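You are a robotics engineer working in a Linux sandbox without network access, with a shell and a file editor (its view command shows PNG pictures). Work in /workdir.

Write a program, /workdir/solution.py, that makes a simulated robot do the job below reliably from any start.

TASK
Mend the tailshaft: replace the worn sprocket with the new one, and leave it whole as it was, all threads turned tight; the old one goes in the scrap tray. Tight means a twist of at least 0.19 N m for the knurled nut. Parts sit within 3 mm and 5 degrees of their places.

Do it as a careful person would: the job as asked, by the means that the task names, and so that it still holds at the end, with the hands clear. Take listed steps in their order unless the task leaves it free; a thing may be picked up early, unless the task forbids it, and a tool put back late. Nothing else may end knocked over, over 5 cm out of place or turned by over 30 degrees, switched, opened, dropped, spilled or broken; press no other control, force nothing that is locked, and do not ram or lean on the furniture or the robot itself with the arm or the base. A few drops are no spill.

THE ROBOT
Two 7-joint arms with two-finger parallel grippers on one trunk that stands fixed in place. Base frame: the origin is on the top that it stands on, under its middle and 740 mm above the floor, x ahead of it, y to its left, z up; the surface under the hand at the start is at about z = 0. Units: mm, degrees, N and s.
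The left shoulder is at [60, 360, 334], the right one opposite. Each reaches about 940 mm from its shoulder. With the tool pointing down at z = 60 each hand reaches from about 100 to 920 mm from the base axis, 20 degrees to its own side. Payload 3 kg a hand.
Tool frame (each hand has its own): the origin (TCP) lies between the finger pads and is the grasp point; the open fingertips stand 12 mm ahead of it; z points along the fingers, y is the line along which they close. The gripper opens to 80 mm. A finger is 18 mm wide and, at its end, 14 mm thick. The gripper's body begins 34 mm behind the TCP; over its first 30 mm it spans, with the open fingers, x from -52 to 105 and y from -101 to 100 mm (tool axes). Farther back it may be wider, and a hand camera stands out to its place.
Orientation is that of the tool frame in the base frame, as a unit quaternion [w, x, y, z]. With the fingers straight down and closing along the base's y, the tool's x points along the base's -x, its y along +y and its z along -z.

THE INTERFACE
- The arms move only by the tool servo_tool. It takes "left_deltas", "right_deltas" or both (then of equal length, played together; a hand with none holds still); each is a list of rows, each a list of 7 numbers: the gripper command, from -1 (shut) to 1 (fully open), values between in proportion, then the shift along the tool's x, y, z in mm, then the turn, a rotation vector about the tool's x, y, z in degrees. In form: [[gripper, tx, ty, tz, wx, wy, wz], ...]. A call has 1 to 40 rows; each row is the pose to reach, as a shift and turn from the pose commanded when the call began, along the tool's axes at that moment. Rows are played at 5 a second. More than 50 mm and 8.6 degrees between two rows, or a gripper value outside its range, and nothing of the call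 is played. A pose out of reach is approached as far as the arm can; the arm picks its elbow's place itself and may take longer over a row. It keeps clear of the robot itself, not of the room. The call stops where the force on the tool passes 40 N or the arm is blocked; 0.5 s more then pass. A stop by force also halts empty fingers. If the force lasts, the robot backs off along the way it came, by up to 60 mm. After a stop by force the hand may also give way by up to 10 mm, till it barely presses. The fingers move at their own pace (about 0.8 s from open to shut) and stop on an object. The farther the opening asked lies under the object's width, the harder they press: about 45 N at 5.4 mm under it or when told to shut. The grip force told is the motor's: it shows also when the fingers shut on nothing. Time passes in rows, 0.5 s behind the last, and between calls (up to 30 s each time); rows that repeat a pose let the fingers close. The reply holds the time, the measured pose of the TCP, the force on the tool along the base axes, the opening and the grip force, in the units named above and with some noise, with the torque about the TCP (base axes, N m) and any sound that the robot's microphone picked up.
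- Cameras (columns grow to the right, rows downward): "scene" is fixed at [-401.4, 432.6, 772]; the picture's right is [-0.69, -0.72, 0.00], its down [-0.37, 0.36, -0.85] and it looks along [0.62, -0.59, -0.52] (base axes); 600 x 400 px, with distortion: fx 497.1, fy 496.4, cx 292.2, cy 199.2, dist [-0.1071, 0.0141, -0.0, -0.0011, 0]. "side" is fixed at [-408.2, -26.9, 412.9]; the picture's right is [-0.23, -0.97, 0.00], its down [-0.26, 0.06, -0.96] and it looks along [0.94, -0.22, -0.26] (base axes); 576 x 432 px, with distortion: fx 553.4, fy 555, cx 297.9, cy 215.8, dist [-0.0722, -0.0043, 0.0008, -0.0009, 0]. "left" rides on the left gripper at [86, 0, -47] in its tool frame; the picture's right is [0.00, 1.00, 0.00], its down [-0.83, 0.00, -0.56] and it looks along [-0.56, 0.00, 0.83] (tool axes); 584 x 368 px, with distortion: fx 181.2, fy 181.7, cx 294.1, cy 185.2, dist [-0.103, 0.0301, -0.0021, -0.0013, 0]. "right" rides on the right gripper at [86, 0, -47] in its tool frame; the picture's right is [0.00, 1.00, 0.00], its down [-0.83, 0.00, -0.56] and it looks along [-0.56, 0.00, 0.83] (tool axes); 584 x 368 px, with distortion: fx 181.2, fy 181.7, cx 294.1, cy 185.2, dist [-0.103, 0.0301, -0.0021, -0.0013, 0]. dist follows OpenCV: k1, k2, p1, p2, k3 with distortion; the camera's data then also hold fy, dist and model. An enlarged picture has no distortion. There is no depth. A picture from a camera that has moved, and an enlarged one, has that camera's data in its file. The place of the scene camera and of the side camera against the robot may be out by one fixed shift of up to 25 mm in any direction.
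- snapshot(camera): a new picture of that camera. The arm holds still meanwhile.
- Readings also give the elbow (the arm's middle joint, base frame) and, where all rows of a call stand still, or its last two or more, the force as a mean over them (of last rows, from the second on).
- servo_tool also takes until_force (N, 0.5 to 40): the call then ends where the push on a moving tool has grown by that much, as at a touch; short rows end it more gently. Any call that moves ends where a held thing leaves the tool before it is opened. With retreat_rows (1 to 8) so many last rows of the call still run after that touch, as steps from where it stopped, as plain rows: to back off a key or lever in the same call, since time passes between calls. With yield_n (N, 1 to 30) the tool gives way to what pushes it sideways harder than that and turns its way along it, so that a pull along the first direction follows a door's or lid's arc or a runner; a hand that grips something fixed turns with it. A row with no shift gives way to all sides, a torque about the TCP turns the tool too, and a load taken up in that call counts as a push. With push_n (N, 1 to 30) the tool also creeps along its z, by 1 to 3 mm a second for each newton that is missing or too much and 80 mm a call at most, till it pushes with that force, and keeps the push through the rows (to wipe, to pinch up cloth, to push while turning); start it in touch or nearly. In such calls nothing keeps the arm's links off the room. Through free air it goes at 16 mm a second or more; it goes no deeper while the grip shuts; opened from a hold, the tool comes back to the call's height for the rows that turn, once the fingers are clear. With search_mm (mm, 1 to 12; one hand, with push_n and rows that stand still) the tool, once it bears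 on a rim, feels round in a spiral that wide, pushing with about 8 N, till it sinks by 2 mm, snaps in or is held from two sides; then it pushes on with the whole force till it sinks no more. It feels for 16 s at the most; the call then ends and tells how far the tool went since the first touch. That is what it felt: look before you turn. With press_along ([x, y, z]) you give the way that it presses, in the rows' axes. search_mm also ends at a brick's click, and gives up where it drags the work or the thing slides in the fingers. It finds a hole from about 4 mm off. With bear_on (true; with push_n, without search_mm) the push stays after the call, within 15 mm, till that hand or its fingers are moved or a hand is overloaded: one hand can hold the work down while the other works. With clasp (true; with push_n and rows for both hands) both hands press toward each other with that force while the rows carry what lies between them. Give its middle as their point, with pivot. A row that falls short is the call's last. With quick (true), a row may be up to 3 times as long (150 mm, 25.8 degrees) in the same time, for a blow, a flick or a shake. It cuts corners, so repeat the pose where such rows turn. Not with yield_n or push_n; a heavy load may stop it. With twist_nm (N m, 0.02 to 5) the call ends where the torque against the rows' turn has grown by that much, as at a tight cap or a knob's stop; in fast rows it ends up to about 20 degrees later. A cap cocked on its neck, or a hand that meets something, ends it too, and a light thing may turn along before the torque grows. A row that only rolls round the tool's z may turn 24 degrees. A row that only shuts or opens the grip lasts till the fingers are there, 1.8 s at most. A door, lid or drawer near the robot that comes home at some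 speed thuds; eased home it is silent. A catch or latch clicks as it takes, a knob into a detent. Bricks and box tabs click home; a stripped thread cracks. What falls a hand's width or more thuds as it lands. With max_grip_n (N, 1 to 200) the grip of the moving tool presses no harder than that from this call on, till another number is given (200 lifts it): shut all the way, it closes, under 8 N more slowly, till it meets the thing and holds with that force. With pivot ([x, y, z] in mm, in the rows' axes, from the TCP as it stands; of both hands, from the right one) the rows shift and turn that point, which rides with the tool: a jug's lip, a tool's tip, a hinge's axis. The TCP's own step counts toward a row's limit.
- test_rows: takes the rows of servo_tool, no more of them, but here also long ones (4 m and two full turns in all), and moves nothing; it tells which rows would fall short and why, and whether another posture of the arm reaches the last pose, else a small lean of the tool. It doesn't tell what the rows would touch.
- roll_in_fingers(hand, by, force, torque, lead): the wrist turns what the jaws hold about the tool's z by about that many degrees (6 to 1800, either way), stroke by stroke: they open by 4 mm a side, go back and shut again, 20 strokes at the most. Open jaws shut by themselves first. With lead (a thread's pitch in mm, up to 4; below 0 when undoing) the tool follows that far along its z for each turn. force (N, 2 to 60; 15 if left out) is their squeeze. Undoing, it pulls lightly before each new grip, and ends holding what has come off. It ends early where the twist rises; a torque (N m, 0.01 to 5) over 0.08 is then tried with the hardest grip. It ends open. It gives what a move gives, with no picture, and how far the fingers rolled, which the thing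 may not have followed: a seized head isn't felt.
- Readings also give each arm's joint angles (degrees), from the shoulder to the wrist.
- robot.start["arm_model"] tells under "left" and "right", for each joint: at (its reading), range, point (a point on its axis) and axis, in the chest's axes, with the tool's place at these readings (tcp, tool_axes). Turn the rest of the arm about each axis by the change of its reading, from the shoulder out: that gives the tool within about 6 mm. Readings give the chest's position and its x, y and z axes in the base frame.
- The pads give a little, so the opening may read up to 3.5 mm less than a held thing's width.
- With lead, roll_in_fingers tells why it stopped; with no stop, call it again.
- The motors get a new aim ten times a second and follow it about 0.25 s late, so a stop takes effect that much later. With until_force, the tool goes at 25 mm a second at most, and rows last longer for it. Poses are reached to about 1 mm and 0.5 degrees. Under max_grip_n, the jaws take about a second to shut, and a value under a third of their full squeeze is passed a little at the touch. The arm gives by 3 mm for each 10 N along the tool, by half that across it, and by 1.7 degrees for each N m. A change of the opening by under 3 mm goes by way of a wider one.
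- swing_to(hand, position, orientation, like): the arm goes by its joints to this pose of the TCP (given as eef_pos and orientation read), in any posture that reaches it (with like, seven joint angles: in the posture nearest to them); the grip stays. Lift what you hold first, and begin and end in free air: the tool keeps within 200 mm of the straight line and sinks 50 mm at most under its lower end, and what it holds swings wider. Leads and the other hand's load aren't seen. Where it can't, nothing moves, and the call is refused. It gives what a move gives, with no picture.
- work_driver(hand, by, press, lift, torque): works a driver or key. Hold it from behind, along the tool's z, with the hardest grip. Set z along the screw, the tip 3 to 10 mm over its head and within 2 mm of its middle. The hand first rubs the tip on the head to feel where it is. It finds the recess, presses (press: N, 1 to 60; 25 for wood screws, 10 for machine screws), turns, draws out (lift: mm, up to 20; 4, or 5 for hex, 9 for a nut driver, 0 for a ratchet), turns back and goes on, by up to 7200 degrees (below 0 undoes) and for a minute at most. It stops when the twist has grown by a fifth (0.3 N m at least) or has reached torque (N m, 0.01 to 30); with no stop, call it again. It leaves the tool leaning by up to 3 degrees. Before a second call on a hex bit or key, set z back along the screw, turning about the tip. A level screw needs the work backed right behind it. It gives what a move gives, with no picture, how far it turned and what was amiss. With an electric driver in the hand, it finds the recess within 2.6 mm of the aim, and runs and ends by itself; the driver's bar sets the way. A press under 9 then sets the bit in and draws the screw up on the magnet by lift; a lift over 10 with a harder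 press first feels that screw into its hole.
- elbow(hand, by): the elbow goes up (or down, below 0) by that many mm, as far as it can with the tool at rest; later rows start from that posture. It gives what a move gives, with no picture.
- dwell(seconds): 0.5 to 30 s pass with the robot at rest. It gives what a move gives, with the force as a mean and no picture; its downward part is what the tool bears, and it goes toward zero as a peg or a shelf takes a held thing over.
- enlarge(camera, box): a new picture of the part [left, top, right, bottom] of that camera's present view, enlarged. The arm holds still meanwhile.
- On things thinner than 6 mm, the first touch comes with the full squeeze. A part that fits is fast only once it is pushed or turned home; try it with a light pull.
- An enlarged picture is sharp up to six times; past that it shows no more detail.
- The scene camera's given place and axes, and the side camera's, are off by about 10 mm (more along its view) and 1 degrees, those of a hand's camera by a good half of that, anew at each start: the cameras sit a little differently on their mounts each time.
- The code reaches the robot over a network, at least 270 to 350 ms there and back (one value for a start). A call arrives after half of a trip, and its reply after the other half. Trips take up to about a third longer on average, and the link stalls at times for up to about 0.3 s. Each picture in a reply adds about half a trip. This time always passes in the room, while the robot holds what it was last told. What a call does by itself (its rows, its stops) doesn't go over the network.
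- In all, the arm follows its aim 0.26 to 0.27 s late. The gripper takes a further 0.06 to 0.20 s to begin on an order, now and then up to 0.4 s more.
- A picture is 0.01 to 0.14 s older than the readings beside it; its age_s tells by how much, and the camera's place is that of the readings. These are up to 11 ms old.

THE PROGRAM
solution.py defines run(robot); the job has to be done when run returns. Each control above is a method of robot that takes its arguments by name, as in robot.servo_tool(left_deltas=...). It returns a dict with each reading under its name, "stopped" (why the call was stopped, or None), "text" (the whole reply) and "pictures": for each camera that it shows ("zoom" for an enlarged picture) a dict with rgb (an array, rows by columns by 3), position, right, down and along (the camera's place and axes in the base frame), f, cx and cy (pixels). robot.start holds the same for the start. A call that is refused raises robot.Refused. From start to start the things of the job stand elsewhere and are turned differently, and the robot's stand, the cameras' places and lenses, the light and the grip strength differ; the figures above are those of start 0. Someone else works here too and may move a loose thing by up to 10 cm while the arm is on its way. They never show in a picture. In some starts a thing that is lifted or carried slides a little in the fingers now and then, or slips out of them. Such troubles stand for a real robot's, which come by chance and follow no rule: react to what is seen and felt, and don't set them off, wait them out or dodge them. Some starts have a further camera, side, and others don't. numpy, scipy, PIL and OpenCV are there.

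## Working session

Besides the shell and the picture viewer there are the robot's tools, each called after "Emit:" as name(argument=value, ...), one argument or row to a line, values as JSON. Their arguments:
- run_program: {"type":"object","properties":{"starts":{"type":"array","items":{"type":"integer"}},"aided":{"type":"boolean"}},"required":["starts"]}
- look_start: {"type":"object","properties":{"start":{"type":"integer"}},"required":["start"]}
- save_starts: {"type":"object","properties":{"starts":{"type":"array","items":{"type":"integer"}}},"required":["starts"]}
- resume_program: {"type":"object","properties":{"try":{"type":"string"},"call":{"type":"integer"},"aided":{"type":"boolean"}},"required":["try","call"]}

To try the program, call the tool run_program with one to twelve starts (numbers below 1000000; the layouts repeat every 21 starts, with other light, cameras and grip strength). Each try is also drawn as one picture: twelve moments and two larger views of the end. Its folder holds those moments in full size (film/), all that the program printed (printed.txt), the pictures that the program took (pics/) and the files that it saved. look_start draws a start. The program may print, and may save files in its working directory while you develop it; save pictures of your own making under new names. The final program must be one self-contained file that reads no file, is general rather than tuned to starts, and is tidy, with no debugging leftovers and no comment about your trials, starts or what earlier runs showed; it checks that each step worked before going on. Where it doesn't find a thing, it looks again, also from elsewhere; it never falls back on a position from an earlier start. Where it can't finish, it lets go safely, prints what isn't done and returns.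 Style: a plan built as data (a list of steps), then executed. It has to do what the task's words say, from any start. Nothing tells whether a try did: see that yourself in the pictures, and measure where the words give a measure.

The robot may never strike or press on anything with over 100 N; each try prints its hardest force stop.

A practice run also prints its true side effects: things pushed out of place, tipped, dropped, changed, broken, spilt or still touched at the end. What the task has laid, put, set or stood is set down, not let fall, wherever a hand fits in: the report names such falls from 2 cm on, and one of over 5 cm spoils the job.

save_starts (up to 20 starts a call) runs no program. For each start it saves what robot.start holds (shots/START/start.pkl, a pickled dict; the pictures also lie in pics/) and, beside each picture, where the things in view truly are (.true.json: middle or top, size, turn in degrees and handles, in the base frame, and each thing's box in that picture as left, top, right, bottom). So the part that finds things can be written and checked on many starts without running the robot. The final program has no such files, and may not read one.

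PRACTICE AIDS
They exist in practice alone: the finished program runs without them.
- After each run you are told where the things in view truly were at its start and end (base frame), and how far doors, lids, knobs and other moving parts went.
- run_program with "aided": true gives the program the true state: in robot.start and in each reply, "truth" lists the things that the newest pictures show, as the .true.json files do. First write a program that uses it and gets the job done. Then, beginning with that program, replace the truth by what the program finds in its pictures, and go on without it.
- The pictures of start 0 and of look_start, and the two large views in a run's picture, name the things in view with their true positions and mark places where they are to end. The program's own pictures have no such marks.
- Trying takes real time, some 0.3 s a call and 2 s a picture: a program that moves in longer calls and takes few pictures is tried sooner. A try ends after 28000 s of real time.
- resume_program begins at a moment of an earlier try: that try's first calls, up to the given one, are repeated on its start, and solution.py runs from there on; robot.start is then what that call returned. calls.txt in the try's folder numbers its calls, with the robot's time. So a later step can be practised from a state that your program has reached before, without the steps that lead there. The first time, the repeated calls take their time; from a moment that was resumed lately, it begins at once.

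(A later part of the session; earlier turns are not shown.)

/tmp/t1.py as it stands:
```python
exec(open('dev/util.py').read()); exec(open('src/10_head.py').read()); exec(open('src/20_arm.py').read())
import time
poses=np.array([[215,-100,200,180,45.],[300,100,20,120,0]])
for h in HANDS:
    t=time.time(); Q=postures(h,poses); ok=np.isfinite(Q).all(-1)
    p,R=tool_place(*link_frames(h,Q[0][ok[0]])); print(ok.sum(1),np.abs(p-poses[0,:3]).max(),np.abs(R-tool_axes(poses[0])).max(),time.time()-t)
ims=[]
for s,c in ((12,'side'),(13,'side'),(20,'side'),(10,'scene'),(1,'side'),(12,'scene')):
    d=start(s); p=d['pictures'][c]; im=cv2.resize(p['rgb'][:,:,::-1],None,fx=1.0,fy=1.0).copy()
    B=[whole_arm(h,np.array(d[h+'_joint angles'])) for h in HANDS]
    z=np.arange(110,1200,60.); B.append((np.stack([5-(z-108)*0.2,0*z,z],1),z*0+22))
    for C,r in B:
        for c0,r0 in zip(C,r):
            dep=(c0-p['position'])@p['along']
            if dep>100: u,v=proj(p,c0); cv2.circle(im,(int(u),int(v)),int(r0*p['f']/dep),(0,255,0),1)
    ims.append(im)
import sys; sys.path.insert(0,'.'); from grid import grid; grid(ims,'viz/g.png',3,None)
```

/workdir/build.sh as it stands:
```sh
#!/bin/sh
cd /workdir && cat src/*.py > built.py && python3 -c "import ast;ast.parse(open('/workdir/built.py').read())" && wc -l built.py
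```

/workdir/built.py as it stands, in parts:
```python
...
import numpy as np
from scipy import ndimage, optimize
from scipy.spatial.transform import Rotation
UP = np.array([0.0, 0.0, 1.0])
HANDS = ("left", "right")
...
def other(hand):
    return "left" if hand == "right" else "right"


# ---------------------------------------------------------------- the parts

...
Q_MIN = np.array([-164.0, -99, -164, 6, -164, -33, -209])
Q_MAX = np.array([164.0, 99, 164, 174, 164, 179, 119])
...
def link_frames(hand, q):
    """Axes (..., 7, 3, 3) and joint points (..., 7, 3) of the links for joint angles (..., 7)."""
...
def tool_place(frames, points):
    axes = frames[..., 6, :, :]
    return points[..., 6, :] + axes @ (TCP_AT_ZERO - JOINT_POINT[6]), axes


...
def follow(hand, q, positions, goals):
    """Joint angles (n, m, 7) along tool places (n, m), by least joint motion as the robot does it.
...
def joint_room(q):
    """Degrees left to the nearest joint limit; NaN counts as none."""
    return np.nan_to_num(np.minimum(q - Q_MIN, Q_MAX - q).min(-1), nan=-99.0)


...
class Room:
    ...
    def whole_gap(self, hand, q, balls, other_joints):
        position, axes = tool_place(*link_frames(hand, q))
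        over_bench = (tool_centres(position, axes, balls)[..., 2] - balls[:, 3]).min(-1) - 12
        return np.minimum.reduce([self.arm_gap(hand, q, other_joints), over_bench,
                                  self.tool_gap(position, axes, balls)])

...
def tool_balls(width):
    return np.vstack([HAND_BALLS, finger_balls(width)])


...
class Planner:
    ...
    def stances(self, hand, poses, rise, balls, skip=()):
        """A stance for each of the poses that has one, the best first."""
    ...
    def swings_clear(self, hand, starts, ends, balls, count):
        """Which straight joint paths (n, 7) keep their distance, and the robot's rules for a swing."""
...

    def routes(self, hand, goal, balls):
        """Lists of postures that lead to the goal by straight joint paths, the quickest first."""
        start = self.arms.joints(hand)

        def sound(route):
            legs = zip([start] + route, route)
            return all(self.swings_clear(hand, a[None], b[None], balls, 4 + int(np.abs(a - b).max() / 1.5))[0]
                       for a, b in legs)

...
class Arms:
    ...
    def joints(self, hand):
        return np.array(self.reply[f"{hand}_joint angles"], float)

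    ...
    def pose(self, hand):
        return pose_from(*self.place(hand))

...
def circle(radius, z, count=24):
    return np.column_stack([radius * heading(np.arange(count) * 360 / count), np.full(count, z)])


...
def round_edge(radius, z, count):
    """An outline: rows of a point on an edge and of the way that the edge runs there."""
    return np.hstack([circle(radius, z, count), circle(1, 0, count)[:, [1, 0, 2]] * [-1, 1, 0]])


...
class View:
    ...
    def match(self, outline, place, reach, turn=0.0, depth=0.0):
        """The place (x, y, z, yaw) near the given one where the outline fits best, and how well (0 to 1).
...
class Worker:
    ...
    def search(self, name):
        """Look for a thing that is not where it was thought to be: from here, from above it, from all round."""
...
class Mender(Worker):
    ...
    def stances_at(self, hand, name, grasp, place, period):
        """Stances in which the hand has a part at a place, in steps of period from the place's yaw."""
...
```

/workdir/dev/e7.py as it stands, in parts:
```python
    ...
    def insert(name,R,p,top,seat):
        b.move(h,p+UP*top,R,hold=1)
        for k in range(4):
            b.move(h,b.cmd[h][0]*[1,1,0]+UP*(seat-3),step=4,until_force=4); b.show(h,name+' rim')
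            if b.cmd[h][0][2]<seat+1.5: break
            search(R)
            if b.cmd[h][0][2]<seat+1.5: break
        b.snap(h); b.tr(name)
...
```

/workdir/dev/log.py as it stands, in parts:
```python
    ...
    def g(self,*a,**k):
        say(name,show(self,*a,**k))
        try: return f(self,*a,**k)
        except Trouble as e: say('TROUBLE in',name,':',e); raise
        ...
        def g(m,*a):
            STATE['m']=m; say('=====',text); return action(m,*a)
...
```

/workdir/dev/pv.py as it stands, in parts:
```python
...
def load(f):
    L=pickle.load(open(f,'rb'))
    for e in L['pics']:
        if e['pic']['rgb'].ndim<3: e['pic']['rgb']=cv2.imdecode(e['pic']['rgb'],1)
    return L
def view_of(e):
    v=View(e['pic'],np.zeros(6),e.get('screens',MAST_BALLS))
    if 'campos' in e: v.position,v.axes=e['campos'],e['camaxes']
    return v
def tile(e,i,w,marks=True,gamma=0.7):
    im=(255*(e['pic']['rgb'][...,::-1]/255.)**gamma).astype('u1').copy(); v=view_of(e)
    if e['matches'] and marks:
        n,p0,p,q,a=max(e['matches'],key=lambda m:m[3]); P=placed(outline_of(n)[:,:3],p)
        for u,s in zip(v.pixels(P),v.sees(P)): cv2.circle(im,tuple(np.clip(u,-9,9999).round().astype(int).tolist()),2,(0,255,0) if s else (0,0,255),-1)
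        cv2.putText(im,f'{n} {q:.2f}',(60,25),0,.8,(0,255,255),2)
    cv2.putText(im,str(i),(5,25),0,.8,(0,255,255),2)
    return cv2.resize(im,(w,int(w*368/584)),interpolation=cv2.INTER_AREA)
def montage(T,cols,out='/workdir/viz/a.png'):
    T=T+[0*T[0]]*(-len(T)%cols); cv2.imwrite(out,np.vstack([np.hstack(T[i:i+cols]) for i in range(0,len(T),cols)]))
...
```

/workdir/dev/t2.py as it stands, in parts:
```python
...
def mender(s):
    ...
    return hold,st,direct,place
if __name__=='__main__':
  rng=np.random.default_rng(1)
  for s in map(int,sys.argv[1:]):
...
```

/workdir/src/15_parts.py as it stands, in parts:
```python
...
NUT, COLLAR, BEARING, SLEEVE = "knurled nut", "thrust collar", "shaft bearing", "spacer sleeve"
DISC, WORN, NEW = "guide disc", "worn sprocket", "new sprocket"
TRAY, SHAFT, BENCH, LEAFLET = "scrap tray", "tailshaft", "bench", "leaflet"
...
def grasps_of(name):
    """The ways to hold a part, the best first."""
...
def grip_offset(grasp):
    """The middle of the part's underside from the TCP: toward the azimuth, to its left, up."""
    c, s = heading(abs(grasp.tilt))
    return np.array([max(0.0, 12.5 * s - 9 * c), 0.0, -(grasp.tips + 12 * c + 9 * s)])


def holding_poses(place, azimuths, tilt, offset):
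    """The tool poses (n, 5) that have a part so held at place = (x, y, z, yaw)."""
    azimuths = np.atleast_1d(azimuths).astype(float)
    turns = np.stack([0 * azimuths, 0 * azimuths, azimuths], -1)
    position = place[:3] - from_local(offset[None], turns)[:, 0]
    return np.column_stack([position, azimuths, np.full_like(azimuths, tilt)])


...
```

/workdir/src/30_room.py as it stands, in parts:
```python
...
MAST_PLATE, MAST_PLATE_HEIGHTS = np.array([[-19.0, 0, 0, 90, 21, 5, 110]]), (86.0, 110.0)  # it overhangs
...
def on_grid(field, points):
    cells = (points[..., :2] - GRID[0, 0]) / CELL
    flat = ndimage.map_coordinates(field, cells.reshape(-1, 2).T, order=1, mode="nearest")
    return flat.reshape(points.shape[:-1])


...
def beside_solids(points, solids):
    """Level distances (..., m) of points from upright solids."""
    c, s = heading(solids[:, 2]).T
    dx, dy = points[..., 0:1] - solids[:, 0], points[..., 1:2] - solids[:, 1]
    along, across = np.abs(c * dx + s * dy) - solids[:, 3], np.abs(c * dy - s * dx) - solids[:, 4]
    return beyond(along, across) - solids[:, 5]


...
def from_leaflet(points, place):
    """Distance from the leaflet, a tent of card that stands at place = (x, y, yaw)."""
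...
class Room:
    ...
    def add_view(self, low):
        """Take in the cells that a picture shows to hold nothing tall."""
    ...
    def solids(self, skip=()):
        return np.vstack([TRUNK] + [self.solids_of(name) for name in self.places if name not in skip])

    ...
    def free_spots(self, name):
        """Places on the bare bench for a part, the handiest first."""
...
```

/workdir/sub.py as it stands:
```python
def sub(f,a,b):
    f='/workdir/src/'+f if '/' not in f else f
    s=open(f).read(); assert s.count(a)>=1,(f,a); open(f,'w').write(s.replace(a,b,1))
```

```bash
cd /workdir; for s in 3 7 11 15; do echo "== $s"; grep -B3 -A6 -E "held thing left|has left the fingers" runs/020_start$s/log.txt | grep -E "#|match|TROUBLE|--" | grep -v "test_rows\|snapshot\|enlarge" | sed 's/servo_tool/sv/; s/deltas=/n/; s/; the commanded pose is now the measured one//; s/  */ /g' | cut -c1-175 | head -24; done
```

```text
== 3
 337.1 #152 sv l n4 until_force=15 [199.8 140.2 76.0 118.9 20.0] w 40.5 F [0.1 -0.3 -0.1] 
 340.0 #153 swing_to l [130.7 -96.6 264.2 48.9 11.6] w 19.9 F [-0.2 -0.4 0.7] q [73, 3, 7, 122, 3, 77, -54] !! heard: thud STOP stopped (left hand): the held thing left the to
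 340.0 TROUBLE in approach : the worn sprocket has left the fingers
 340.0 TROUBLE in set_down : the worn sprocket has left the fingers
 341.4 #154 sv l n1 [130.6 -96.6 264.2 48.9 11.6] w 35.9 F [-0.7 0.0 -0.1] 
== 7
 176.3 #75 sv r n4 until_force=15 [214.9 99.8 159.6 0.3 -0.2] w 25.1 F [0.3 -0.9 0.3] 
 179.1 #76 swing_to r [360.4 200.0 133.7 0.1 -0.1] w 0.2 F [0.0 0.7 -0.7] q [63, 30, -1, 108, 1, 43, -119] !! heard: thud STOP stopped (right hand): the held thing left the to
 179.1 TROUBLE in approach : the thrust collar has left the fingers
 179.1 TROUBLE in set_down : the thrust collar has left the fingers
 180.8 #77 sv r n1 [360.3 200.0 133.7 0.1 -0.1] w 50.1 F [0.2 -0.5 0.4] 
== 11
 159.4 #63 sv r n2 until_force=15 [222.7 202.5 160.3 -21.1 -0.0] w 29.6 F [0.6 0.5 -0.5] 
 160.7 #64 swing_to r [222.7 202.4 159.8 -21.1 -0.0] w 0.0 F [-0.8 -0.1 -0.7] q [50, 22, 24, 119, -13, 42, -76] !! heard: thud STOP stopped (right hand): the held thing left t
 160.7 TROUBLE in approach : the knurled nut has left the fingers
 160.7 TROUBLE in set_down : the knurled nut has left the fingers
 162.1 #65 sv r n1 [222.7 202.4 159.7 -21.0 -0.0] w 49.7 F [0.4 -0.8 -0.3] 
 164.2 #66 sv r n4 until_force=20 [222.5 202.1 189.3 -21.0 -0.0] w 49.7 F [-0.1 0.4 -0.6] 
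--
 431.4 match shaft bearing from [240.0 20.0 0.0 -330.0] -> [240.5 20.8 -0.8 -330.0] q 0.70 true [240.0, 20.0, 6.0] yaw -150.0 tilt 0
 434.5 #207 sv r n6 until_force=5 [240.3 21.5 13.9 150.0 -0.0] w 51.2 F [-0.4 -0.2 -0.4] 
 436.6 #208 sv r n2 max_grip_n=30.0 [240.5 21.5 14.0 150.0 -0.0] w 34.4 F [0.9 0.4 -0.3] 
 439.8 #209 sv r n4 until_force=15 [241.0 21.0 54.3 150.0 -0.0] w 0.2 F [-0.3 -0.7 0.1] STOP stopped in row 4 (right hand): the held thing left the tool 
 439.8 TROUBLE in pick : the shaft bearing has left the fingers
 441.4 #210 sv r n1 [241.0 20.9 54.1 150.0 -0.0] w 49.7 F [0.0 -0.6 0.3] 
 443.6 #211 sv r n4 until_force=20 [241.0 21.0 89.8 150.0 -0.0] w 49.7 F [-0.6 -1.1 -0.3] 
== 15
 141.2 #59 sv l n2 until_force=15 [222.3 -200.1 160.2 -156.1 -0.1] w 34.5 F [0.5 -0.3 0.2] 
 143.9 #60 swing_to l [399.2 -160.2 133.4 -134.8 -0.1] w 0.0 F [0.0 -0.7 -0.8] q [65, 28, -8, 111, 6, 41, 98] !! heard: thud STOP stopped (left hand): the held thing left the 
 143.9 TROUBLE in approach : the knurled nut has left the fingers
 143.9 TROUBLE in set_down : the knurled nut has left the fingers
 145.7 #61 sv l n1 [399.2 -160.2 133.4 -134.8 -0.1] w 49.7 F [0.2 -0.1 -0.3] 
--
 405.8 #203 swing_to l [468.0 -288.3 270.1 34.9 33.2] w 5.8 F [-0.8 -0.3 0.5] q [64, 52, 4, 52, -36, 85, -73] !! heard: thud STOP stopped (left hand): the held thing left the 
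 405.8 TROUBLE in approach : the worn sprocket has left the fingers
 405.8 TROUBLE in search : the worn sprocket has left the fingers
 405.8 TROUBLE in set_down : the worn sprocket has left the fingers
 407.3 #204 sv l n1 [470.2 -286.6 269.9 34.8 33.2] w 50.1 F [-0.2 0.7 -0.2] 
--
 515.5 match new sprocket from [94.0 -175.2 0.0 45.0] -> [95.0 -173.9 1.9 45.0] q 0.62 true [94.0, -176.0, 14.0] yaw 136.0 tilt 0
 519.0 #271 sv l n6 until_force=5 [92.3 -175.8 33.3 51.1 -0.1] w 58.0 F [0.4 -0.1 -0.4] 
 521.0 #272 sv l n2 max_grip_n=30.0 [92.7 -175.4 33.2 51.1 -0.1] w 40.5 F [0.7 0.9 1.9] 
 523.5 #273 sv l n4 until_force=15 [94.5 -176.0 65.8 51.1 -0.3] w 0.1 F [-0.4 -0.6 -0.6] STOP stopped in row 4 (left hand): the held thing left the tool 
 523.5 TROUBLE in pick : the new sprocket has left the fingers
 524.9 #274 sv l n1 [94.4 -176.1 65.6 51.1 -0.3] w 49.6 F [-0.3 0.2 0.3] 
 526.8 #275 sv l n3 until_force=20 [93.4 -174.3 89.8 51.1 -0.4] w 49.6 F [0.0 -0.3 -0.4] 
--
1430.6 match new sprocket from [100.0 -180.0 0.0 -147.0] -> [99.7 -178.5 1.9 -147.0] q 0.61 true [99.0, -181.0, 14.0] yaw -56.0 tilt 0
1434.1 #836 sv l n6 until_force=5 [98.8 -179.0 32.7 51.0 0.2] w 57.5 F [0.5 0.5 0.1] 
1436.2 #837 sv l n2 max_grip_n=30.0 [98.8 -179.0 32.8 51.0 0.2] w 40.8 F [-0.5 0.1 0.1] 
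1438.7 #838 sv l n4 until_force=15 [98.5 -180.4 69.1 51.1 -0.0] w 0.1 F [0.0 -0.5 0.7] STOP stopped in row 4 (left hand): the held thing left the tool 
```

```bash
cd /workdir; cat > dev/t3.py <<'EOF'
# offline run of the planning part with the real survey results; draws a map
import sys,os,pickle
exec(open('/workdir/dev/t2.py').read().split("if __name__=='__main__':\n  rng")[0])
np.set_printoptions(precision=0,suppress=True,linewidth=160)
def real(s):
    for f in (f'data/r20_{s}.pkl',f'data/r18_{s}.pkl'):
        if os.path.exists(f): return pickle.load(open(f,'rb'))
def mender2(s):
    L=real(s); m,T=mender(s)
    if L: m.room.leaflet=L['leaflet']; m.room.seen_low=L['low']; m.room.add_view(L['low'])
    return m,T,L
def draw(m,extra=(),k=0.55):
    room=m.room; S=room.places[SHAFT]; n=int(1000*k)
    X,Y=np.meshgrid(S[0]+500-np.arange(n)/k,S[1]+500-np.arange(n)/k,indexing='ij'); P=np.dstack([X,Y,0*X+1])
    im=np.full((n,n,3),255,'u1'); im[on_grid(room.seen_low*1.,P)>.5]=(230,210,190); im[on_grid(room.from_tall,P)<0]=(120,120,120); im[on_grid(room.from_walls,P)<0]=(60,60,60)
    if room.leaflet is not None: im[from_leaflet(P,room.leaflet)<0]=(150,220,220)
    im[beside_solids(P,np.vstack([room.solids(),MAST_PLATE])).min(-1)<0]=(0,0,160)
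    def px(p): return int((S[1]+500-p[1])*k),int((S[0]+500-p[0])*k)
    for name,p in room.places.items(): cv2.putText(im,name.split()[0][:3],px(p),0,.4,(0,0,0))
    for p,t,c in extra: cv2.circle(im,px(p),2,c,-1); cv2.putText(im,t,px(p),0,.35,c)
    return im
EOF
cat > /tmp/t4.py <<'EOF'
exec(open('/workdir/dev/t3.py').read())
ims=[]
for s in (10,6,13):
    m,T,L=mender2(s); room=m.room; room.places=L['places']; ex=[]
    for i,p in enumerate(islice(room.free_spots(NEW),60)):
        on=m.stances_at(m.main,NEW,grasps_of(NEW)[0],p,15); ex.append((p,f'{i}:{len(on)}',(0,120,0) if len(on)>2 else (255,0,255)))
    p=room.places[SHAFT]+[0,0,38,0]
    print(s,m.main,[(h,[(int(x.pose[3]),round(x.cost)) for x in sorted(m.planner.stances(h,holding_poses(p,np.arange(0,360,15),45,grip_offset(grasps_of(NEW)[0])),108,tool_balls(80),[NEW,SHAFT]),key=lambda x:x.pose[3])]) for h in HANDS])
    ims.append(draw(m,ex))
cv2.imwrite('viz/a.png',np.hstack(ims))
EOF
python3 /tmp/t4.py
```

```text
10 left [('left', [(120, 12), (135, 3), (150, 3), (165, 3), (180, 4), (195, 4), (210, 5), (225, 7), (240, 8), (255, 11), (270, 13), (285, 32), (300, 14), (315, 11), (330, 33)]), ('right', [(150, 22), (165, 17), (180, 13), (195, 10), (210, 9), (225, 8), (240, 10), (255, 12), (270, 15), (285, 19), (300, 32)])]
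6 left [('left', [(120, 11), (135, 3), (150, 3), (165, 3), (180, 4), (195, 5), (210, 6), (225, 7), (240, 8), (255, 11), (270, 13), (285, 34), (300, 14), (315, 11), (330, 30)]), ('right', [(150, 22), (165, 17), (180, 12), (195, 10), (210, 8), (225, 7), (240, 9), (255, 11), (270, 14), (285, 19), (300, 30)])]
13 left [('left', [(120, 28), (135, 12), (150, 4), (165, 5), (180, 7), (195, 13), (210, 21), (225, 32), (240, 28)]), ('right', [(120, 40), (135, 28), (150, 14), (165, 7), (180, 7), (195, 7), (210, 7), (225, 7), (240, 14)])]
```

View /workdir/viz/a.png

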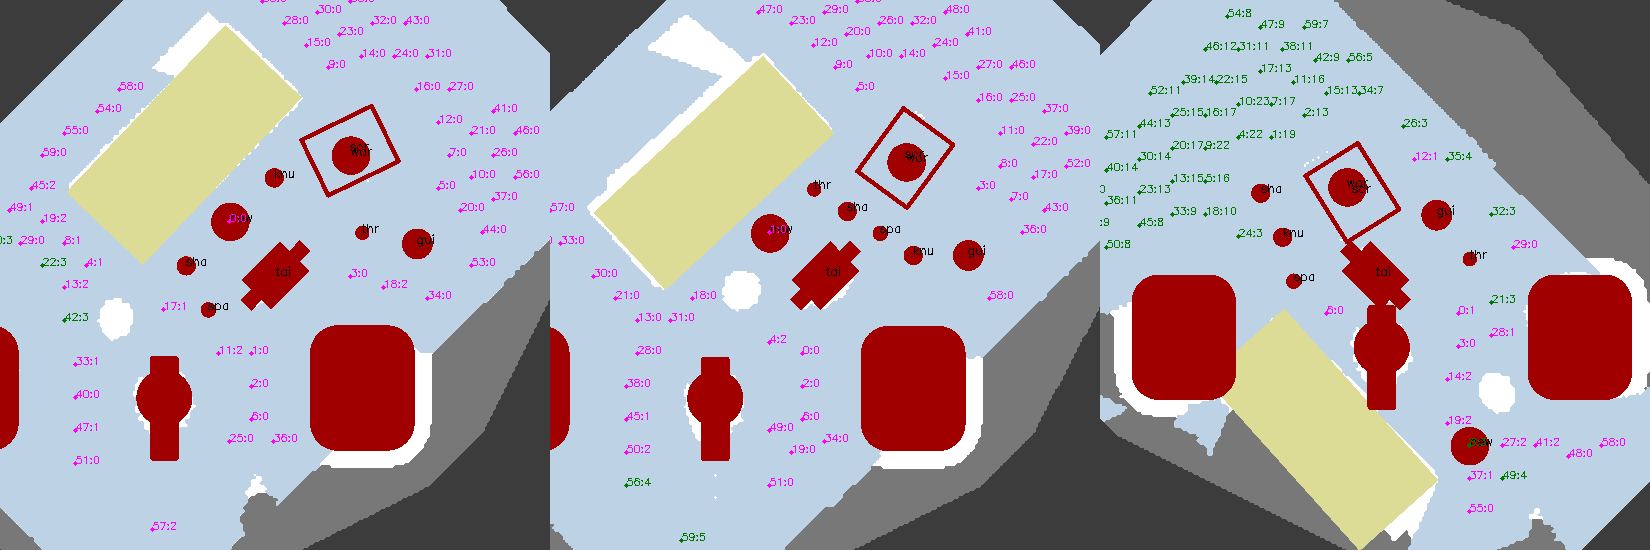

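```bash
cd /workdir; grep -E "=====|pick|set_down|search|approach|TROUBLE|REFUSED|passed|blocked|short|calibrate" runs/020_start13/log.txt | awk '/put the new/{f=1} f' | head -36 | sed 's/  */ /g' | cut -c1-200; for s in 1 6 13 15; do echo "== $s"; grep -B3 -E "passed its|blocked" runs/020_start$s/log.txt | grep -E "#|approach" | sed 's/servo_tool/sv/; s/deltas=/n/; s/; the commanded pose is now the measured one//; s/(the readings.*//; s/  */ /g' | cut -c1-200 | head -7; done
```

```text
 375.0 ===== put the new sprocket on
 375.0 search ('new sprocket',)
 375.0 approach right [-134.4 -202.3 230.0 150.0 30.0] rise 0 cost 31
 375.0 approach right [-74.4 -142.3 230.0 150.0 30.0] rise 0 cost 45
 375.0 approach right [-134.4 -202.3 230.0 180.0 30.0] rise 0 cost 45
 375.0 approach right [-134.4 -202.3 300.0 60.0 30.0] rise 0 cost 39
 375.0 approach right [-134.4 -202.3 300.0 300.0 30.0] rise 0 cost 6
 375.0 approach right [-74.4 -202.3 300.0 300.0 30.0] rise 0 cost 23
 394.4 pick new sprocket right tilt 45 w 70.0 pose [-83.9 -205.7 21.3 -44.6 45.0] cost 13
 394.4 approach right [-83.9 -205.7 21.3 -44.6 45.0] rise 40 cost 13
 408.3 approach right [132.1 13.2 59.3 225.4 45.0] rise 108 cost 7
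 408.3 approach right [132.1 9.7 59.3 135.4 45.0] rise 108 cost 28
 408.3 TROUBLE in slide_on : there is no room to fit the new sprocket
 412.4 ===== put the new sprocket on
 412.4 set_down ('bench',)
 412.4 approach right [382.4 199.4 21.3 165.0 45.0] rise 40 cost 19
 412.4 set_down ('bench',)
 412.4 approach right [378.2 201.8 21.3 315.0 45.0] rise 40 cost 20
 412.4 set_down ('bench',)
 412.4 approach right [420.0 142.5 21.3 270.0 45.0] rise 40 cost 21
 412.4 set_down ('bench',)
 412.4 approach right [422.1 141.2 21.3 210.0 45.0] rise 40 cost 23
 412.4 set_down ('bench',)
 412.4 approach right [381.8 258.2 21.3 135.0 45.0] rise 40 cost 25
 412.4 set_down ('bench',)
 412.4 approach right [302.4 319.4 21.3 165.0 45.0] rise 40 cost 29
 412.4 set_down ('bench',)
 412.4 approach right [437.6 200.6 21.3 345.0 45.0] rise 40 cost 31
 412.4 set_down ('bench',)
 412.4 approach right [377.9 261.2 21.3 330.0 45.0] rise 40 cost 33
 412.4 set_down ('bench',)
 412.4 approach right [382.5 260.0 21.3 180.0 45.0] rise 40 cost 36
 412.4 set_down ('bench',)
 412.4 approach right [361.2 317.9 21.3 120.0 45.0] rise 40 cost 36
 412.4 set_down ('bench',)
 412.4 approach right [380.0 257.5 21.3 90.0 45.0] rise 40 cost 37
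== 1
 428.1 #197 sv l n2 push_n=8 search_mm=4 [215.9 0.1 97.0 144.8 -0.0] w 25.6 F [-1.3 -1.4 1.1] STOP stopped in row 2 (left hand): it sank and bears again, or is held from two sides 
 429.1 #198 sv l n1 until_force=4 [215.9 0.0 97.0 144.8 -0.0] w 25.6 F [-0.8 -0.1 3.5] 
 430.5 #199 sv l n1 [217.1 0.4 96.3 144.8 -0.0] w 44.5 F [0.8 -0.3 0.9] STOP stopped in row 1 (left hand): the force on the tool passed its limit at 40 N 
== 6
1595.3 approach left [300.0 -100.0 33.2 210.0 0.0] rise 40 cost 102
1596.6 #914 swing_to l [300.3 -100.5 73.3 -150.2 0.1] w 40.9 F [0.1 0.7 0.1] q [63, 22, -1, 133, 1, 24, 92] 
1596.6 #915 test_rows l n1 
1599.7 #916 sv l n5 until_force=3 [301.0 -100.1 34.3 -150.2 0.1] w 40.9 F [0.5 -0.9 0.8] STOP stopped in row 5 (left hand): the force on the tool passed its limit at 40 N 
1811.7 approach left [300.0 -100.0 33.2 210.0 0.0] rise 40 cost 102
1813.0 #1046 swing_to l [300.4 -100.0 73.9 -150.1 0.1] w 40.9 F [-0.1 0.2 -0.5] q [63, 22, -1, 133, 1, 24, 92] 
1813.0 #1047 test_rows l n1 
== 13
 228.8 approach right [160.0 -160.0 13.5 105.0 0.0] rise 40 cost 18
 234.0 #97 swing_to r [160.0 -160.3 53.1 105.2 -0.1] w 23.4 F [0.4 0.2 -0.5] q [45, 14, 32, 159, 140, -12, 10] 
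 234.0 #98 test_rows r n1 
 237.0 #99 sv r n5 until_force=3 [159.8 -159.7 14.5 105.3 -0.1] w 23.4 F [-0.3 -0.4 -1.0] STOP stopped in row 5 (right hand): the force on the tool passed its limit at 40 N 
== 15
 932.8 approach left [100.0 -180.0 33.2 45.0 0.0] rise 40 cost 120
 934.3 #526 swing_to l [100.1 -180.4 73.2 44.9 0.0] w 40.8 F [0.2 -0.9 -0.2] q [32, 40, 52, 125, -52, 40, -15] 
 934.3 #527 test_rows l n1 
 937.2 #528 sv l n5 until_force=3 [100.2 -179.7 34.1 45.0 0.0] w 40.8 F [0.3 -0.7 0.4] STOP stopped in row 5 (left hand): the force on the tool passed its limit at 40 N 
1476.1 #862 swing_to l [100.4 -179.9 72.6 45.3 0.0] w 40.8 F [0.4 1.1 -0.5] q [32, 41, 52, 125, -52, 40, -14] 
1476.1 #863 test_rows l n1 
1479.3 #864 sv l n5 until_force=3 [98.9 -180.1 31.7 44.8 0.0] w 40.8 F [-0.2 0.0 0.0] STOP stopped in row 5 (left hand): touch 
```

```bash
cd /workdir; cat dev/probe.py | head -70; python3 - <<'EOF'
import pickle,glob
D=[d for f in sorted(glob.glob('/workdir/data/probe_*.pkl')) for d in pickle.load(open(f,'rb'))]
k=0
for d in D:
    if d['kind']!='approach' and 'short' in d.get('txt','') and k<3: print(d['kind'],d['j'],len(d['Q']),d['txt'][:420].replace('\n',' | ')); k+=1
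EOF
```

```text
# ---- probing the robot's own clearance rule
def raw_gaps(m,h,q,o):
    c=arm_centres(h,q); oc=arm_centres(other(h),o); p,R=tool_place(*link_frames(h,q)); tb=tool_balls(80); tc=tool_centres(p,R,tb)
    C=np.concatenate([c[...,8:-5,:],tc],-2); r=np.r_[ARM_RADII[8:-5],tb[:,3]]
    Co=np.concatenate([c[...,18:-5,:],tc],-2); ro=np.r_[ARM_RADII[18:-5],tb[:,3]]
    me=np.minimum.reduce([(from_solids(C,TRUNK)-r).min(-1),(from_pole(C)-r).min(-1),between_balls(C,r,oc,ARM_RADII),between_balls(Co,ro,c[...,:9,:],ARM_RADII[:9])])
    room=m.room; sol=room.solids()[len(TRUNK):]
    ext=np.minimum.reduce([(from_solids(C,sol)-r).min(-1),(C[...,2]-r).min(-1),(on_grid(room.from_walls,C)-r).min(-1),(from_leaflet(C,room.leaflet)-r).min(-1)])
    return me,ext
def probe(m):
    rng=np.random.default_rng(int(abs(m.room.places[NEW][0])*1000)); out=[]; arms=m.arms
    for h in HANDS: m.planner.choose_rest(h,np.array([[200,0,200],[200,0,450],[100,-BASE[h][1]/2,300.]]))
    for h in HANDS:
        t0=STATE['t']; keep=m.planner.rest.pop(h)
        for n in range(900):
            if STATE['t']-t0>270: break
            kind=rng.choice(['own','own','own','mast','mast','other']); c={'own':BASE[h][:2],'mast':np.array([20,0.]),'other':BASE[other(h)][:2]}[kind]
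            th=rng.uniform(0,360); z=rng.uniform(55,170); az=rng.uniform(0,360); tilt=rng.choice([0,0,20,35,45,45,55,-20])
            if kind=='own' and heading(th)[0]<-0.6: continue
            line=np.array([[*(c+r*heading(th)),z,az,tilt] for r in np.arange(310 if kind!='mast' else 250,30,-6.)])
            st=m.planner.stances(h,line[:1],0,tool_balls(80))
            if not st or st[0].cost>30: continue
            o=m.planner.other_joints(h); Q=follow(h,st[0].joints[None],line[None,:,:3],tool_axes(line)[None])[0]
            me,ext=raw_gaps(m,h,np.nan_to_num(Q),o); ok=(joint_room(Q)>2)&(me>4)&(ext>18); k=np.argmin(ok)
            if k<3 or me[k]>35: continue
            if not m.approach(st[0]): out.append(dict(kind='approach',h=h,q=st[0].joints,o=o)); continue
            txt=arms.call('test_rows',**{h+'_deltas':arms.rows(h,line[1:min(k,41)])})['text']
            for j in range(k-1,0,-1):
                q0=arms.joints(h); n0=STATE['n']; good=arms.swing(h,Q[j],line[j])
                if STATE['n']>n0: break
            out.append(dict(kind=kind,h=h,Q=Q[:k],line=line[:k],j=j,good=good,o=arms.joints(other(h)),q=arms.joints(h),txt=txt,me=me[:k],stop=arms.reply['stopped']))
            say('PROBE',kind,h,'deepest',me[k-1].round(),'taken',me[j].round(),good,repr(txt[-260:]))
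            arms.swing(h,Q[0],line[0])
            pickle.dump(out,open('probe.pkl','wb'))
        m.planner.rest[h]=keep
CUT=lambda p:p[:1]+[Step('probe',probe,(),1)]
own 20 25 left hand would fall short: row 21, 22, 23, 24 (row 21: the arm would meet the robot's body; short by 6.0 mm and 0.0 degrees; no clear posture reaches the last pose from here; it does with the tool turned by [5.0, 30.0, 0.0] degrees about the base axes)
other 25 28 left hand would fall short: row 27 (row 27: the arm would meet the other arm; short by 4.0 mm and 0.0 degrees; no clear posture reaches the last pose from here; it does with the tool turned by [-13.0, 4.0, -6.0] degrees about the base axes)
mast 16 25 left hand would fall short: row 18, 19, 20, 21, 22, 23, 24 (row 18: the arm would meet the other arm; short by 5.0 mm and 0.0 degrees; no clear posture reaches the last pose from here; it does with the tool turned by [3.0, 12.0, 9.0] degrees about the base axes)
```

```bash
cd /workdir; cat > dev/overs.py <<'EOF'
import sys,re
for d in sys.argv[1:]:
    out=[]; z=None; off=[]
    for l in open(f'/workdir/runs/{d}/log.txt'):
        m=re.search(r'approach \w+ \[(\S+) (\S+) (\S+) (\S+) (\S+)\] rise (\d+)',l)
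        if m: z=float(m[3]); rise=int(m[6])
        m=re.search(r'until_force=([34]) \[(\S+) (\S+) (\S+)',l)
        if m and z is not None and rise not in(21,) and z<125: out.append(f"{'s' if m[1]=='4' else ''}{float(m[4])-z:.0f}")
        m=re.search(r'match (\w+ \w+) from \[(\S+) (\S+) 0.0 .*q 0.[4-9].*true \[(\S+), (\S+),.*tilt (\d+)',l)
        if m: off.append(f"{((float(m[2])-float(m[4]))**2+(float(m[3])-float(m[5]))**2)**.5:.0f}"+(f't{m[6]}' if m[6]!='0' else ''))
    print(d,' '.join(out)); print('    off',' '.join(off))
EOF
python3 dev/overs.py 020_start{3,7,11,15,1,12} 018_start0 | cut -c1-700; grep -A22 "160.7 TROUBLE in set_down" runs/020_start11/log.txt | grep -E "match|sightings|search|approach" | cut -c1-210
```

```text
020_start3 -1 -0 -1 0 -0 -0 0 s35 s-1 s8 s0 s0 s-1 s2
    off 5 1 4 2 5 1 1 2 0 2 1
020_start7 6 6 -0 0 0 1 3 s40 s0 s0 s14 s0 s-0 s9 s1
    off 9 2 1 9 2 2 1 6 1 0 0
020_start11 -0 -0 0 1 0 1 s35 s-0 s0 s52 s-0 s18 s-0 s24 s1
    off 7 4t180 1 3 2 1 0 0 5 1 0 6t180 6t180 5t180 6t180 6t180
020_start15 1 -1 1 -1 0 -0 -2 -1 1 0 -0 0 0 0 1 -0 -0 0 -0 0 0 -1 -0 1 0 0 -0 1 -1 1 -1 -1 -0 -0 0 1 -1 -1 1 -0 -1 -1 -0 0 -0 -1 -1 -1 -0 -2 0 0 0 -1 -0 -0 -2 -1 -0 -1 -0 0 -0 -0 0 -0 0 1 -0 0 -1 -0 0 0 0 -1 1 1 -0 -0 -1 -1 1 -1 -1 0 -1 -1 0 -1 -0 1 -0 0 0 0 -1 -1 -0 0 -0 -0 0
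    off 9 0 2 2 4 2 2 1 7 1 2 1 1 3 1 0 1 3 2 1 2 1 1 0 1 1 1 2 1 1 1 2 0 2 1 1 0 1 1 0 0 2 1 1 2 1 0 1 1 1 2 1 1 1 1 2 1 1 5 1 1 4 1 2 1 1 2 2 1 2 1 1 1 1 6 1 1 0 1 1 0 1 3 1 1 3 1 0 2 2 1 3 1 0 2 1 1 2 1 0 1 1 0 1 2 3 3 2 1 0 1 1
020_start1 -0 1 -0 -1 0 0 -0 s1 s-1 s34 s-2 s22 s1 s-1
    off 16 0 4 2 1 1 1 1
020_start12 0 -1 0 2 0 1 -0 s36 s-1 s9 s0 s33 s-0 s0 s0
    off 10 1 4 1 2 3 1 2 1 1
018_start0 1 -0 0 -1 1 0 -1 s24 s-0 s0 s37 s3 s19 s0 s6 s-0
    off 4 1 7 1 2 2 1 1 1 1
 164.2 search ('knurled nut',)
 164.2     match knurled nut from [222.5 202.6 114.5 45.2] -> [223.1 201.4 114.5 45.2] q 0.11 true [192.0, 396.0, 8.0] yaw 89.0 tilt 180
 164.2     match knurled nut from [222.5 202.6 124.7 45.2] -> [220.5 205.5 124.7 45.2] q 0.08 true [192.0, 396.0, 8.0] yaw 89.0 tilt 180
 164.2     match knurled nut from [222.5 202.6 130.0 45.2] -> [223.7 200.6 130.0 45.2] q 0.07 true [192.0, 396.0, 8.0] yaw 89.0 tilt 180
 164.2     sightings scrap tray 1 views ['[70.5 163.0 0.0 42.5] 0.86', '[2.0 109.0 0.0 35.2] 0.39'] true [66.0, 162.0, 15.0] yaw -138.0 tilt 0
 164.2     sightings knurled nut 1 views ['[193.1 391.8 0.0 0.0] 0.87', '[-189.5 -255.5 0.0 0.0] 0.85', '[-212.3 -231.8 0.0 0.0] 0.83'] true [192.0, 396.0, 8.0] yaw 89.0 tilt 180
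 164.2     match knurled nut from [193.1 391.8 0.0 0.0] -> [189.0 400.2 -10.3 0.0] q 0.44 true [192.0, 396.0, 8.0] yaw 89.0 tilt 180
 164.2 approach right [222.5 202.6 119.5 330.2 0.0] rise 40 cost 2
```

```bash
cd /workdir; python3 - <<'EOF'
exec(open('/workdir/dev/pv.py').read())
T=[]
for f in ('data/r20_11.pkl','data/r20_7.pkl','data/r20_15.pkl'):
    L=load(f); idx=[i for i,e in enumerate(L['pics']) if any(m[0]==NUT and m[1][2]<5 for m in e['matches'])]; print(f,idx)
    for i in idx[:3 if '11' in f else 2]: T.append(tile(L['pics'][i],i,500,marks=False))
montage(T[:6],3)
EOF
grep -E "approach|until_force=3|max_grip|until_force=15" runs/020_start7/log.txt | awk '$1>120 && $1<175' | sed 's/servo_tool/sv/; s/deltas=/n/; s/  */ /g' | cut -c1-150
```

```text
data/r20_11.pkl [12, 31, 33, 35, 37, 39, 41]
data/r20_7.pkl [28]
data/r20_15.pkl [11, 12, 13, 14, 15, 17]
 123.3 #49 sv r n11 max_grip_n=30.0 [214.7 99.0 136.4 -113.8 0.0] w 35.5 F [-3.6 0.4 0.7] 
 130.7 #51 sv r n11 max_grip_n=30.0 [214.8 99.3 137.4 -114.1 -0.2] w 35.6 F [-2.5 3.9 -0.4] 
 140.6 #55 sv r n11 max_grip_n=30.0 [214.4 98.9 138.5 -113.9 -0.3] w 34.9 F [-3.4 1.2 -0.3] 
 146.0 #58 sv r n2 until_force=15 [215.4 98.2 159.4 54.0 0.3] w 34.6 F [-0.3 1.0 -1.2] 
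 146.0 approach right [380.0 20.0 13.5 0.0 0.0] rise 40 cost 2
 152.7 #62 sv r n5 until_force=3 [380.8 19.8 19.1 0.1 0.0] w 34.4 F [-0.2 -0.2 0.8] STOP stopped in row 5 (right hand): touch 
 154.9 approach right [300.0 260.0 13.5 15.0 0.0] rise 40 cost 2
 160.1 #66 sv r n5 until_force=3 [300.4 260.1 19.0 14.7 -0.0] w 34.4 F [-0.3 -0.1 1.2] STOP stopped in row 5 (right hand): touch 
 163.6 approach right [215.1 98.9 119.5 360.5 0.0] rise 40 cost 3
 173.8 #74 sv r n2 max_grip_n=30.0 [214.6 99.3 119.6 0.3 -0.2] w 25.1 F [0.4 3.2 -0.2] 
```

View /workdir/viz/a.png

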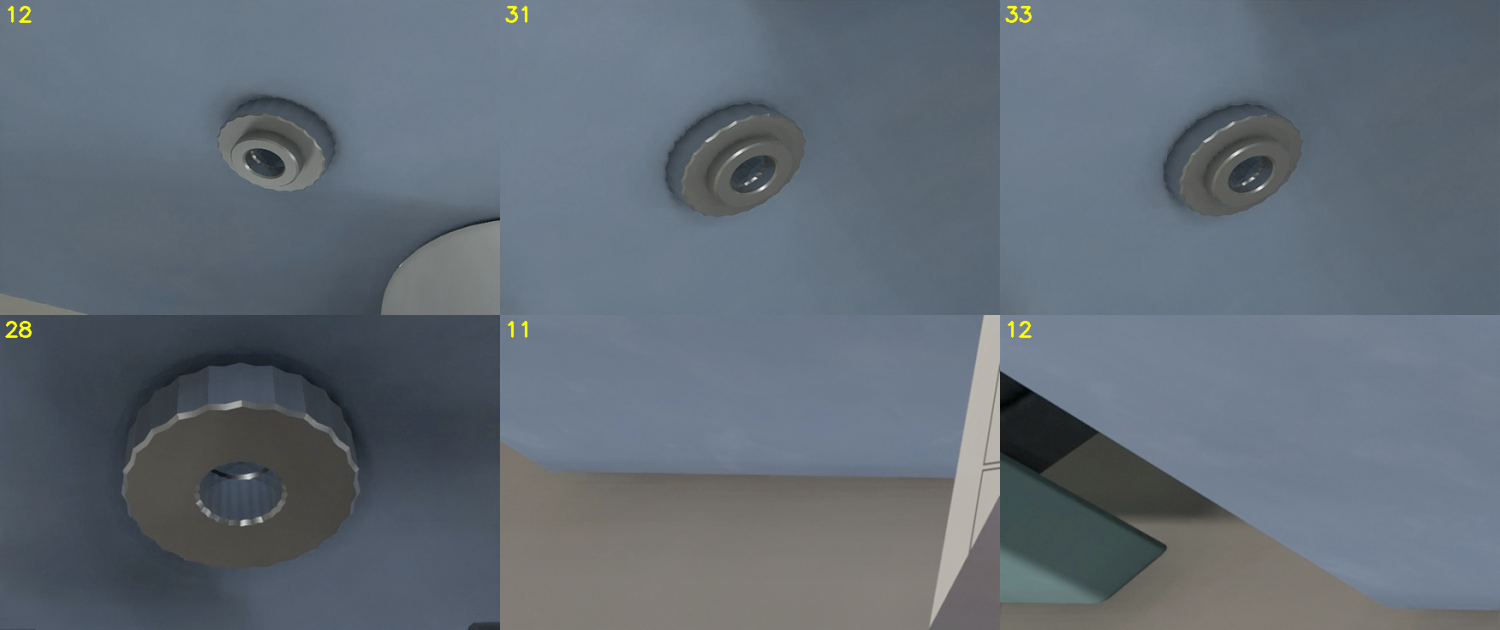

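```bash
cd /workdir; cp built.py /tmp/built_old.py; cat > /tmp/e1.py <<'EOF'
import sys; sys.path.insert(0,'/workdir')
from sub import sub
s=open('/workdir/src/40_plan.py').read()
a=s.index('    def routes(')
s=s[:a]+'''    def straightened(self, hand, path, balls):
        """The few postures of a path by which it can be gone after its first; empty if it is not clear."""
        if len(path) == 1:
            return []
        for k in range(len(path) - 1, 0, -1):
            count = 4 + int(np.abs(path[k] - path[0]).max() / 1.5)
            if self.swings_clear(hand, path[0][None], path[k][None], balls, count)[0]:
                rest = self.straightened(hand, path[k:], balls)
                return [path[k]] + rest if rest or k == len(path) - 1 else []
        return []

    def branches(self, hand, tree, targets, reach, balls):
        """New paths that lead on from those of a tree, toward the targets."""
        tips = np.array([path[-1] for path in tree])
        distances = spatial.distance.cdist(targets, tips)
        nearest, distance = distances.argmin(1), distances.min(1)
        ends = tips[nearest] + (targets - tips[nearest]) * (reach / np.maximum(distance, reach))[:, None]
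        good = (distance > 3) & (self.room.whole_gap(hand, ends, balls, self.arms.joints(other(hand))) > 8)
        if good.any():
            good[good] = self.swings_clear(hand, tips[nearest[good]], ends[good], balls, 8)
        return [tree[i] + [end] for i, end in zip(nearest[good], ends[good])]

    def routes(self, hand, goal, balls):
        """Lists of postures that lead to the goal by straight joint paths: trees grow from both ends till they meet."""
        ends = np.array([self.arms.joints(hand), goal])
        yield from filter(None, [self.straightened(hand, list(ends), balls)])
        position, axes = tool_place(*link_frames(hand, ends))
        heights = np.multiply.outer(np.arange(40, 401, 40), UP)
        lifted = follow(hand, ends, position[:, None] + heights, np.repeat(axes[:, None], len(heights), 1))
        anchors = np.vstack([ends, lifted.reshape(-1, 7)])
        anchors, trees = anchors[joint_room(anchors) > 0], [[[end]] for end in ends]
        for spread, reach, thrift in [(12, 999, 1), (35, 999, 1)] + [(25, 40, 0.2), (80, 60, 0.2)] * 20:
            pairs = anchors[self.random.integers(len(anchors), size=(2, 120))]
            share = self.random.uniform(size=(120, 1))
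            mixed = share * pairs[0] + (1 - share) * pairs[1] + self.random.normal(0, spread, (120, 7))
            targets, old = np.vstack([anchors, np.clip(mixed, Q_MIN + 8, Q_MAX - 8)]), [len(tree) for tree in trees]
            for tree in trees:
                tree += self.branches(hand, tree, targets, reach, balls)
            out, home = (np.array([path[-1] for path in tree]) for tree in trees)
            between = spatial.distance.cdist(out, home)
            cost = between + 60 * (between > 0) + thrift * np.add.outer(
                np.linalg.norm(out - ends[0], axis=1), np.linalg.norm(home - goal, axis=1))
            cost[:old[0], :old[1]] = np.inf
            for some in np.split(np.argsort(cost, axis=None)[:240 if thrift == 1 else 80], [40]):
                i, j = np.unravel_index(some, cost.shape)
                clear = self.swings_clear(hand, out[i], home[j], balls, 8) if len(some) else []
                paths = [trees[0][a] + trees[1][b][::-1] for a, b in zip(i[clear], j[clear])][:6]
                yield from filter(None, (self.straightened(hand, path, balls) for path in paths))
'''
open('/workdir/src/40_plan.py','w').write(s)
sub('10_head.py','from scipy import ndimage, optimize','from scipy import ndimage, optimize, spatial')
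EOF
python3 /tmp/e1.py && ./build.sh; grep -E "swing_to" runs/020_start13/log.txt | awk '$1>360 && $1<410' | cut -c1-150
cat > dev/t5.py <<'EOF'
# route planner benchmark between random stances
exec(open('/workdir/dev/t3.py').read())
if os.environ.get('OLD'):
    src=open('/tmp/built_old.py').read(); a=src.index('    def routes('); b=src.index('# ------',a); exec('class P2:\n'+src[a:b]); Planner.routes=P2.routes
for s in map(int,sys.argv[1:]):
    m,T,L=mender2(s); room=m.room; rng=np.random.default_rng(s); res=[]
    for h in HANDS:
        m.arms.reply[other(h)+'_joint angles']=m.planner.rest[other(h)]; Q=[]
        while len(Q)<9:
            p=np.array([rng.uniform(-200,500),rng.uniform(-500,500),0,0.]); g=grasps_of(NEW)[rng.choice([0,0,1,2,4,6])]
            if on_grid(room.off_bench,p[None,:3])[0]>-50: continue
            st=m.planner.stances(h,holding_poses(p,np.arange(0,360,30),g.tilt,grip_offset(g)),40,tool_balls(80))
            if st: Q.append(st[rng.integers(len(st))].joints)
        for a,b in zip(Q,Q[1:]):
            m.arms.reply[h+'_joint angles']=a; t=time.time(); r=next(m.planner.routes(h,b,tool_balls(80)),None)
            res.append(f"{len(r)}/{sum(np.abs(x-y).max() for x,y in zip([a]+r,r)):.0f}/{time.time()-t:.0f}s" if r else f'XX{time.time()-t:.0f}s')
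    print(s,*res,flush=True)
EOF
(OLD=1 python3 dev/t5.py 13 10 8 9 > /tmp/a.txt 2>&1 &); python3 dev/t5.py 13 10 8 9; cat /tmp/a.txt
```

```text
1647 built.py
 366.7   #159 swing_to r  [290.2 62.3 87.5 150.1 -0.1] w 41.4 F [-0.4 0.0 -0.6] q [61, 16, 0, 141, 0, 23, 92]  
 387.4   #170 swing_to r  [292.3 20.7 757.8 -173.6 5.7] w 57.3 F [-0.1 -0.4 1.3] q [107, -28, -38, 85, 4, 89, 61]  cpu 5.1
 390.5   #171 swing_to r  [18.5 -333.4 743.4 -43.6 38.4] w 57.3 F [0.2 -0.1 -0.3] q [145, -36, -2, 83, 5, 171, 14]  
 394.4   #172 swing_to r  [-75.0 -202.2 299.4 -60.1 30.0] w 57.3 F [0.1 -0.1 0.0] q [125, -41, 2, 158, 4, 92, 5]  
 398.8   #175 swing_to r  [-84.2 -205.6 61.5 -44.5 45.2] w 57.3 F [0.1 1.1 -0.3] q [124, 11, 10, 158, -4, 57, 2]  cpu 0.5
13 2/198/0s 2/157/0s 1/85/0s 1/19/0s 1/86/0s 2/140/0s 1/155/0s 1/190/0s 3/103/0s 2/109/0s 1/127/0s 2/305/0s 2/144/0s 2/148/0s 1/24/0s 2/50/0s
10 4/192/1s 3/164/1s 1/95/0s 2/150/0s 3/120/1s 3/140/0s 2/139/0s 5/285/1s 7/420/3s 3/223/0s 3/228/0s 5/365/4s 8/345/4s 2/140/0s 4/318/1s 6/280/3s
8 2/101/0s 2/79/0s 3/182/0s 4/402/0s 4/171/1s 3/271/0s 3/134/0s 3/178/0s 2/183/0s 2/96/0s 5/256/0s 4/258/0s 2/141/0s 2/81/0s 3/218/1s 2/214/0s
9 2/72/0s 4/291/1s 2/84/0s 2/75/0s 3/177/0s XX34s XX3s XX3s 6/321/1s 5/288/1s 1/264/0s 2/202/0s 2/264/0s 1/19/0s 2/80/0s 2/114/0s
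13 2/198/0s 2/157/0s 1/85/0s 1/19/0s 1/86/0s 2/140/0s 1/155/0s 1/190/0s 3/103/0s 2/109/0s 1/127/0s 2/305/0s 2/144/0s 2/148/0s 1/24/0s 2/51/0s
10 XX0s XX0s 1/95/0s 2/155/0s 3/169/1s 3/148/0s 2/110/0s XX0s XX0s 3/217/0s 3/227/0s XX0s XX0s 2/133/0s 3/245/1s 3/222/1s
8 2/101/0s 2/66/0s 2/223/0s 3/369/0s 3/243/0s 2/271/0s 3/139/0s 3/169/0s 2/183/0s 2/74/0s 3/147/0s 3/418/0s 2/127/0s 2/81/0s 2/193/0s 2/214/0s
9 2/72/0s 3/288/1s 2/83/0s 2/58/0s 2/140/0s XX1s XX0s XX0s XX1s XX1s 1/264/0s 2/191/0s 2/264/0s 1/19/0s 2/89/0s 2/114/0s
```

```bash
cd /workdir; grep -c wriggle runs/0{18,20}*/log.txt | tr '\n' ' ' | sed 's/runs\///g; s/\/log.txt//g'; python3 - <<'EOF'
exec(open('/workdir/dev/pv.py').read())
L=load('data/r20_11.pkl')
for i in (12,31):
    e=L['pics'][i]; v=view_of(e); p=np.array([192,396,0,0.]); best=[]
    for zr in np.arange(8,12.1,.5):
        for rb in (9.5,10,10.5,11):
            o=np.vstack([round_edge(6.7,15.3,32),round_edge(rb,15.3,32),round_edge(17.2,zr,48)]); f,q=v.match(o,p,2.5,0,0.0); best.append((round(float(q),2),float(zr),rb,f[:3].round(1).tolist()))
    print(sorted(best)[::-1][:4])
EOF
```

```text
018_start0:0 018_start14:0 018_start18:0 018_start2:0 018_start8:0 018_start9:0 020_start1:0 020_start10:0 020_start11:0 020_start12:0 020_start13:0 020_start15:0 020_start3:0 020_start4:0 020_start6:0 020_start7:0 020_start8:0 020_start9:0 [(0.53, 10.0, 11, [191.6, 394.5, 0.0]), (0.51, 9.5, 11, [191.6, 394.6, 0.0]), (0.5, 10.0, 10.5, [191.6, 394.4, 0.0]), (0.49, 10.5, 11, [191.8, 394.3, 0.0])]
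[(0.46, 11.0, 11, [192.6, 394.8, 0.0]), (0.46, 10.5, 11, [192.8, 394.8, 0.0]), (0.44, 11.0, 10.5, [192.5, 394.5, 0.0]), (0.44, 10.0, 11, [192.8, 395.0, 0.0])]
```

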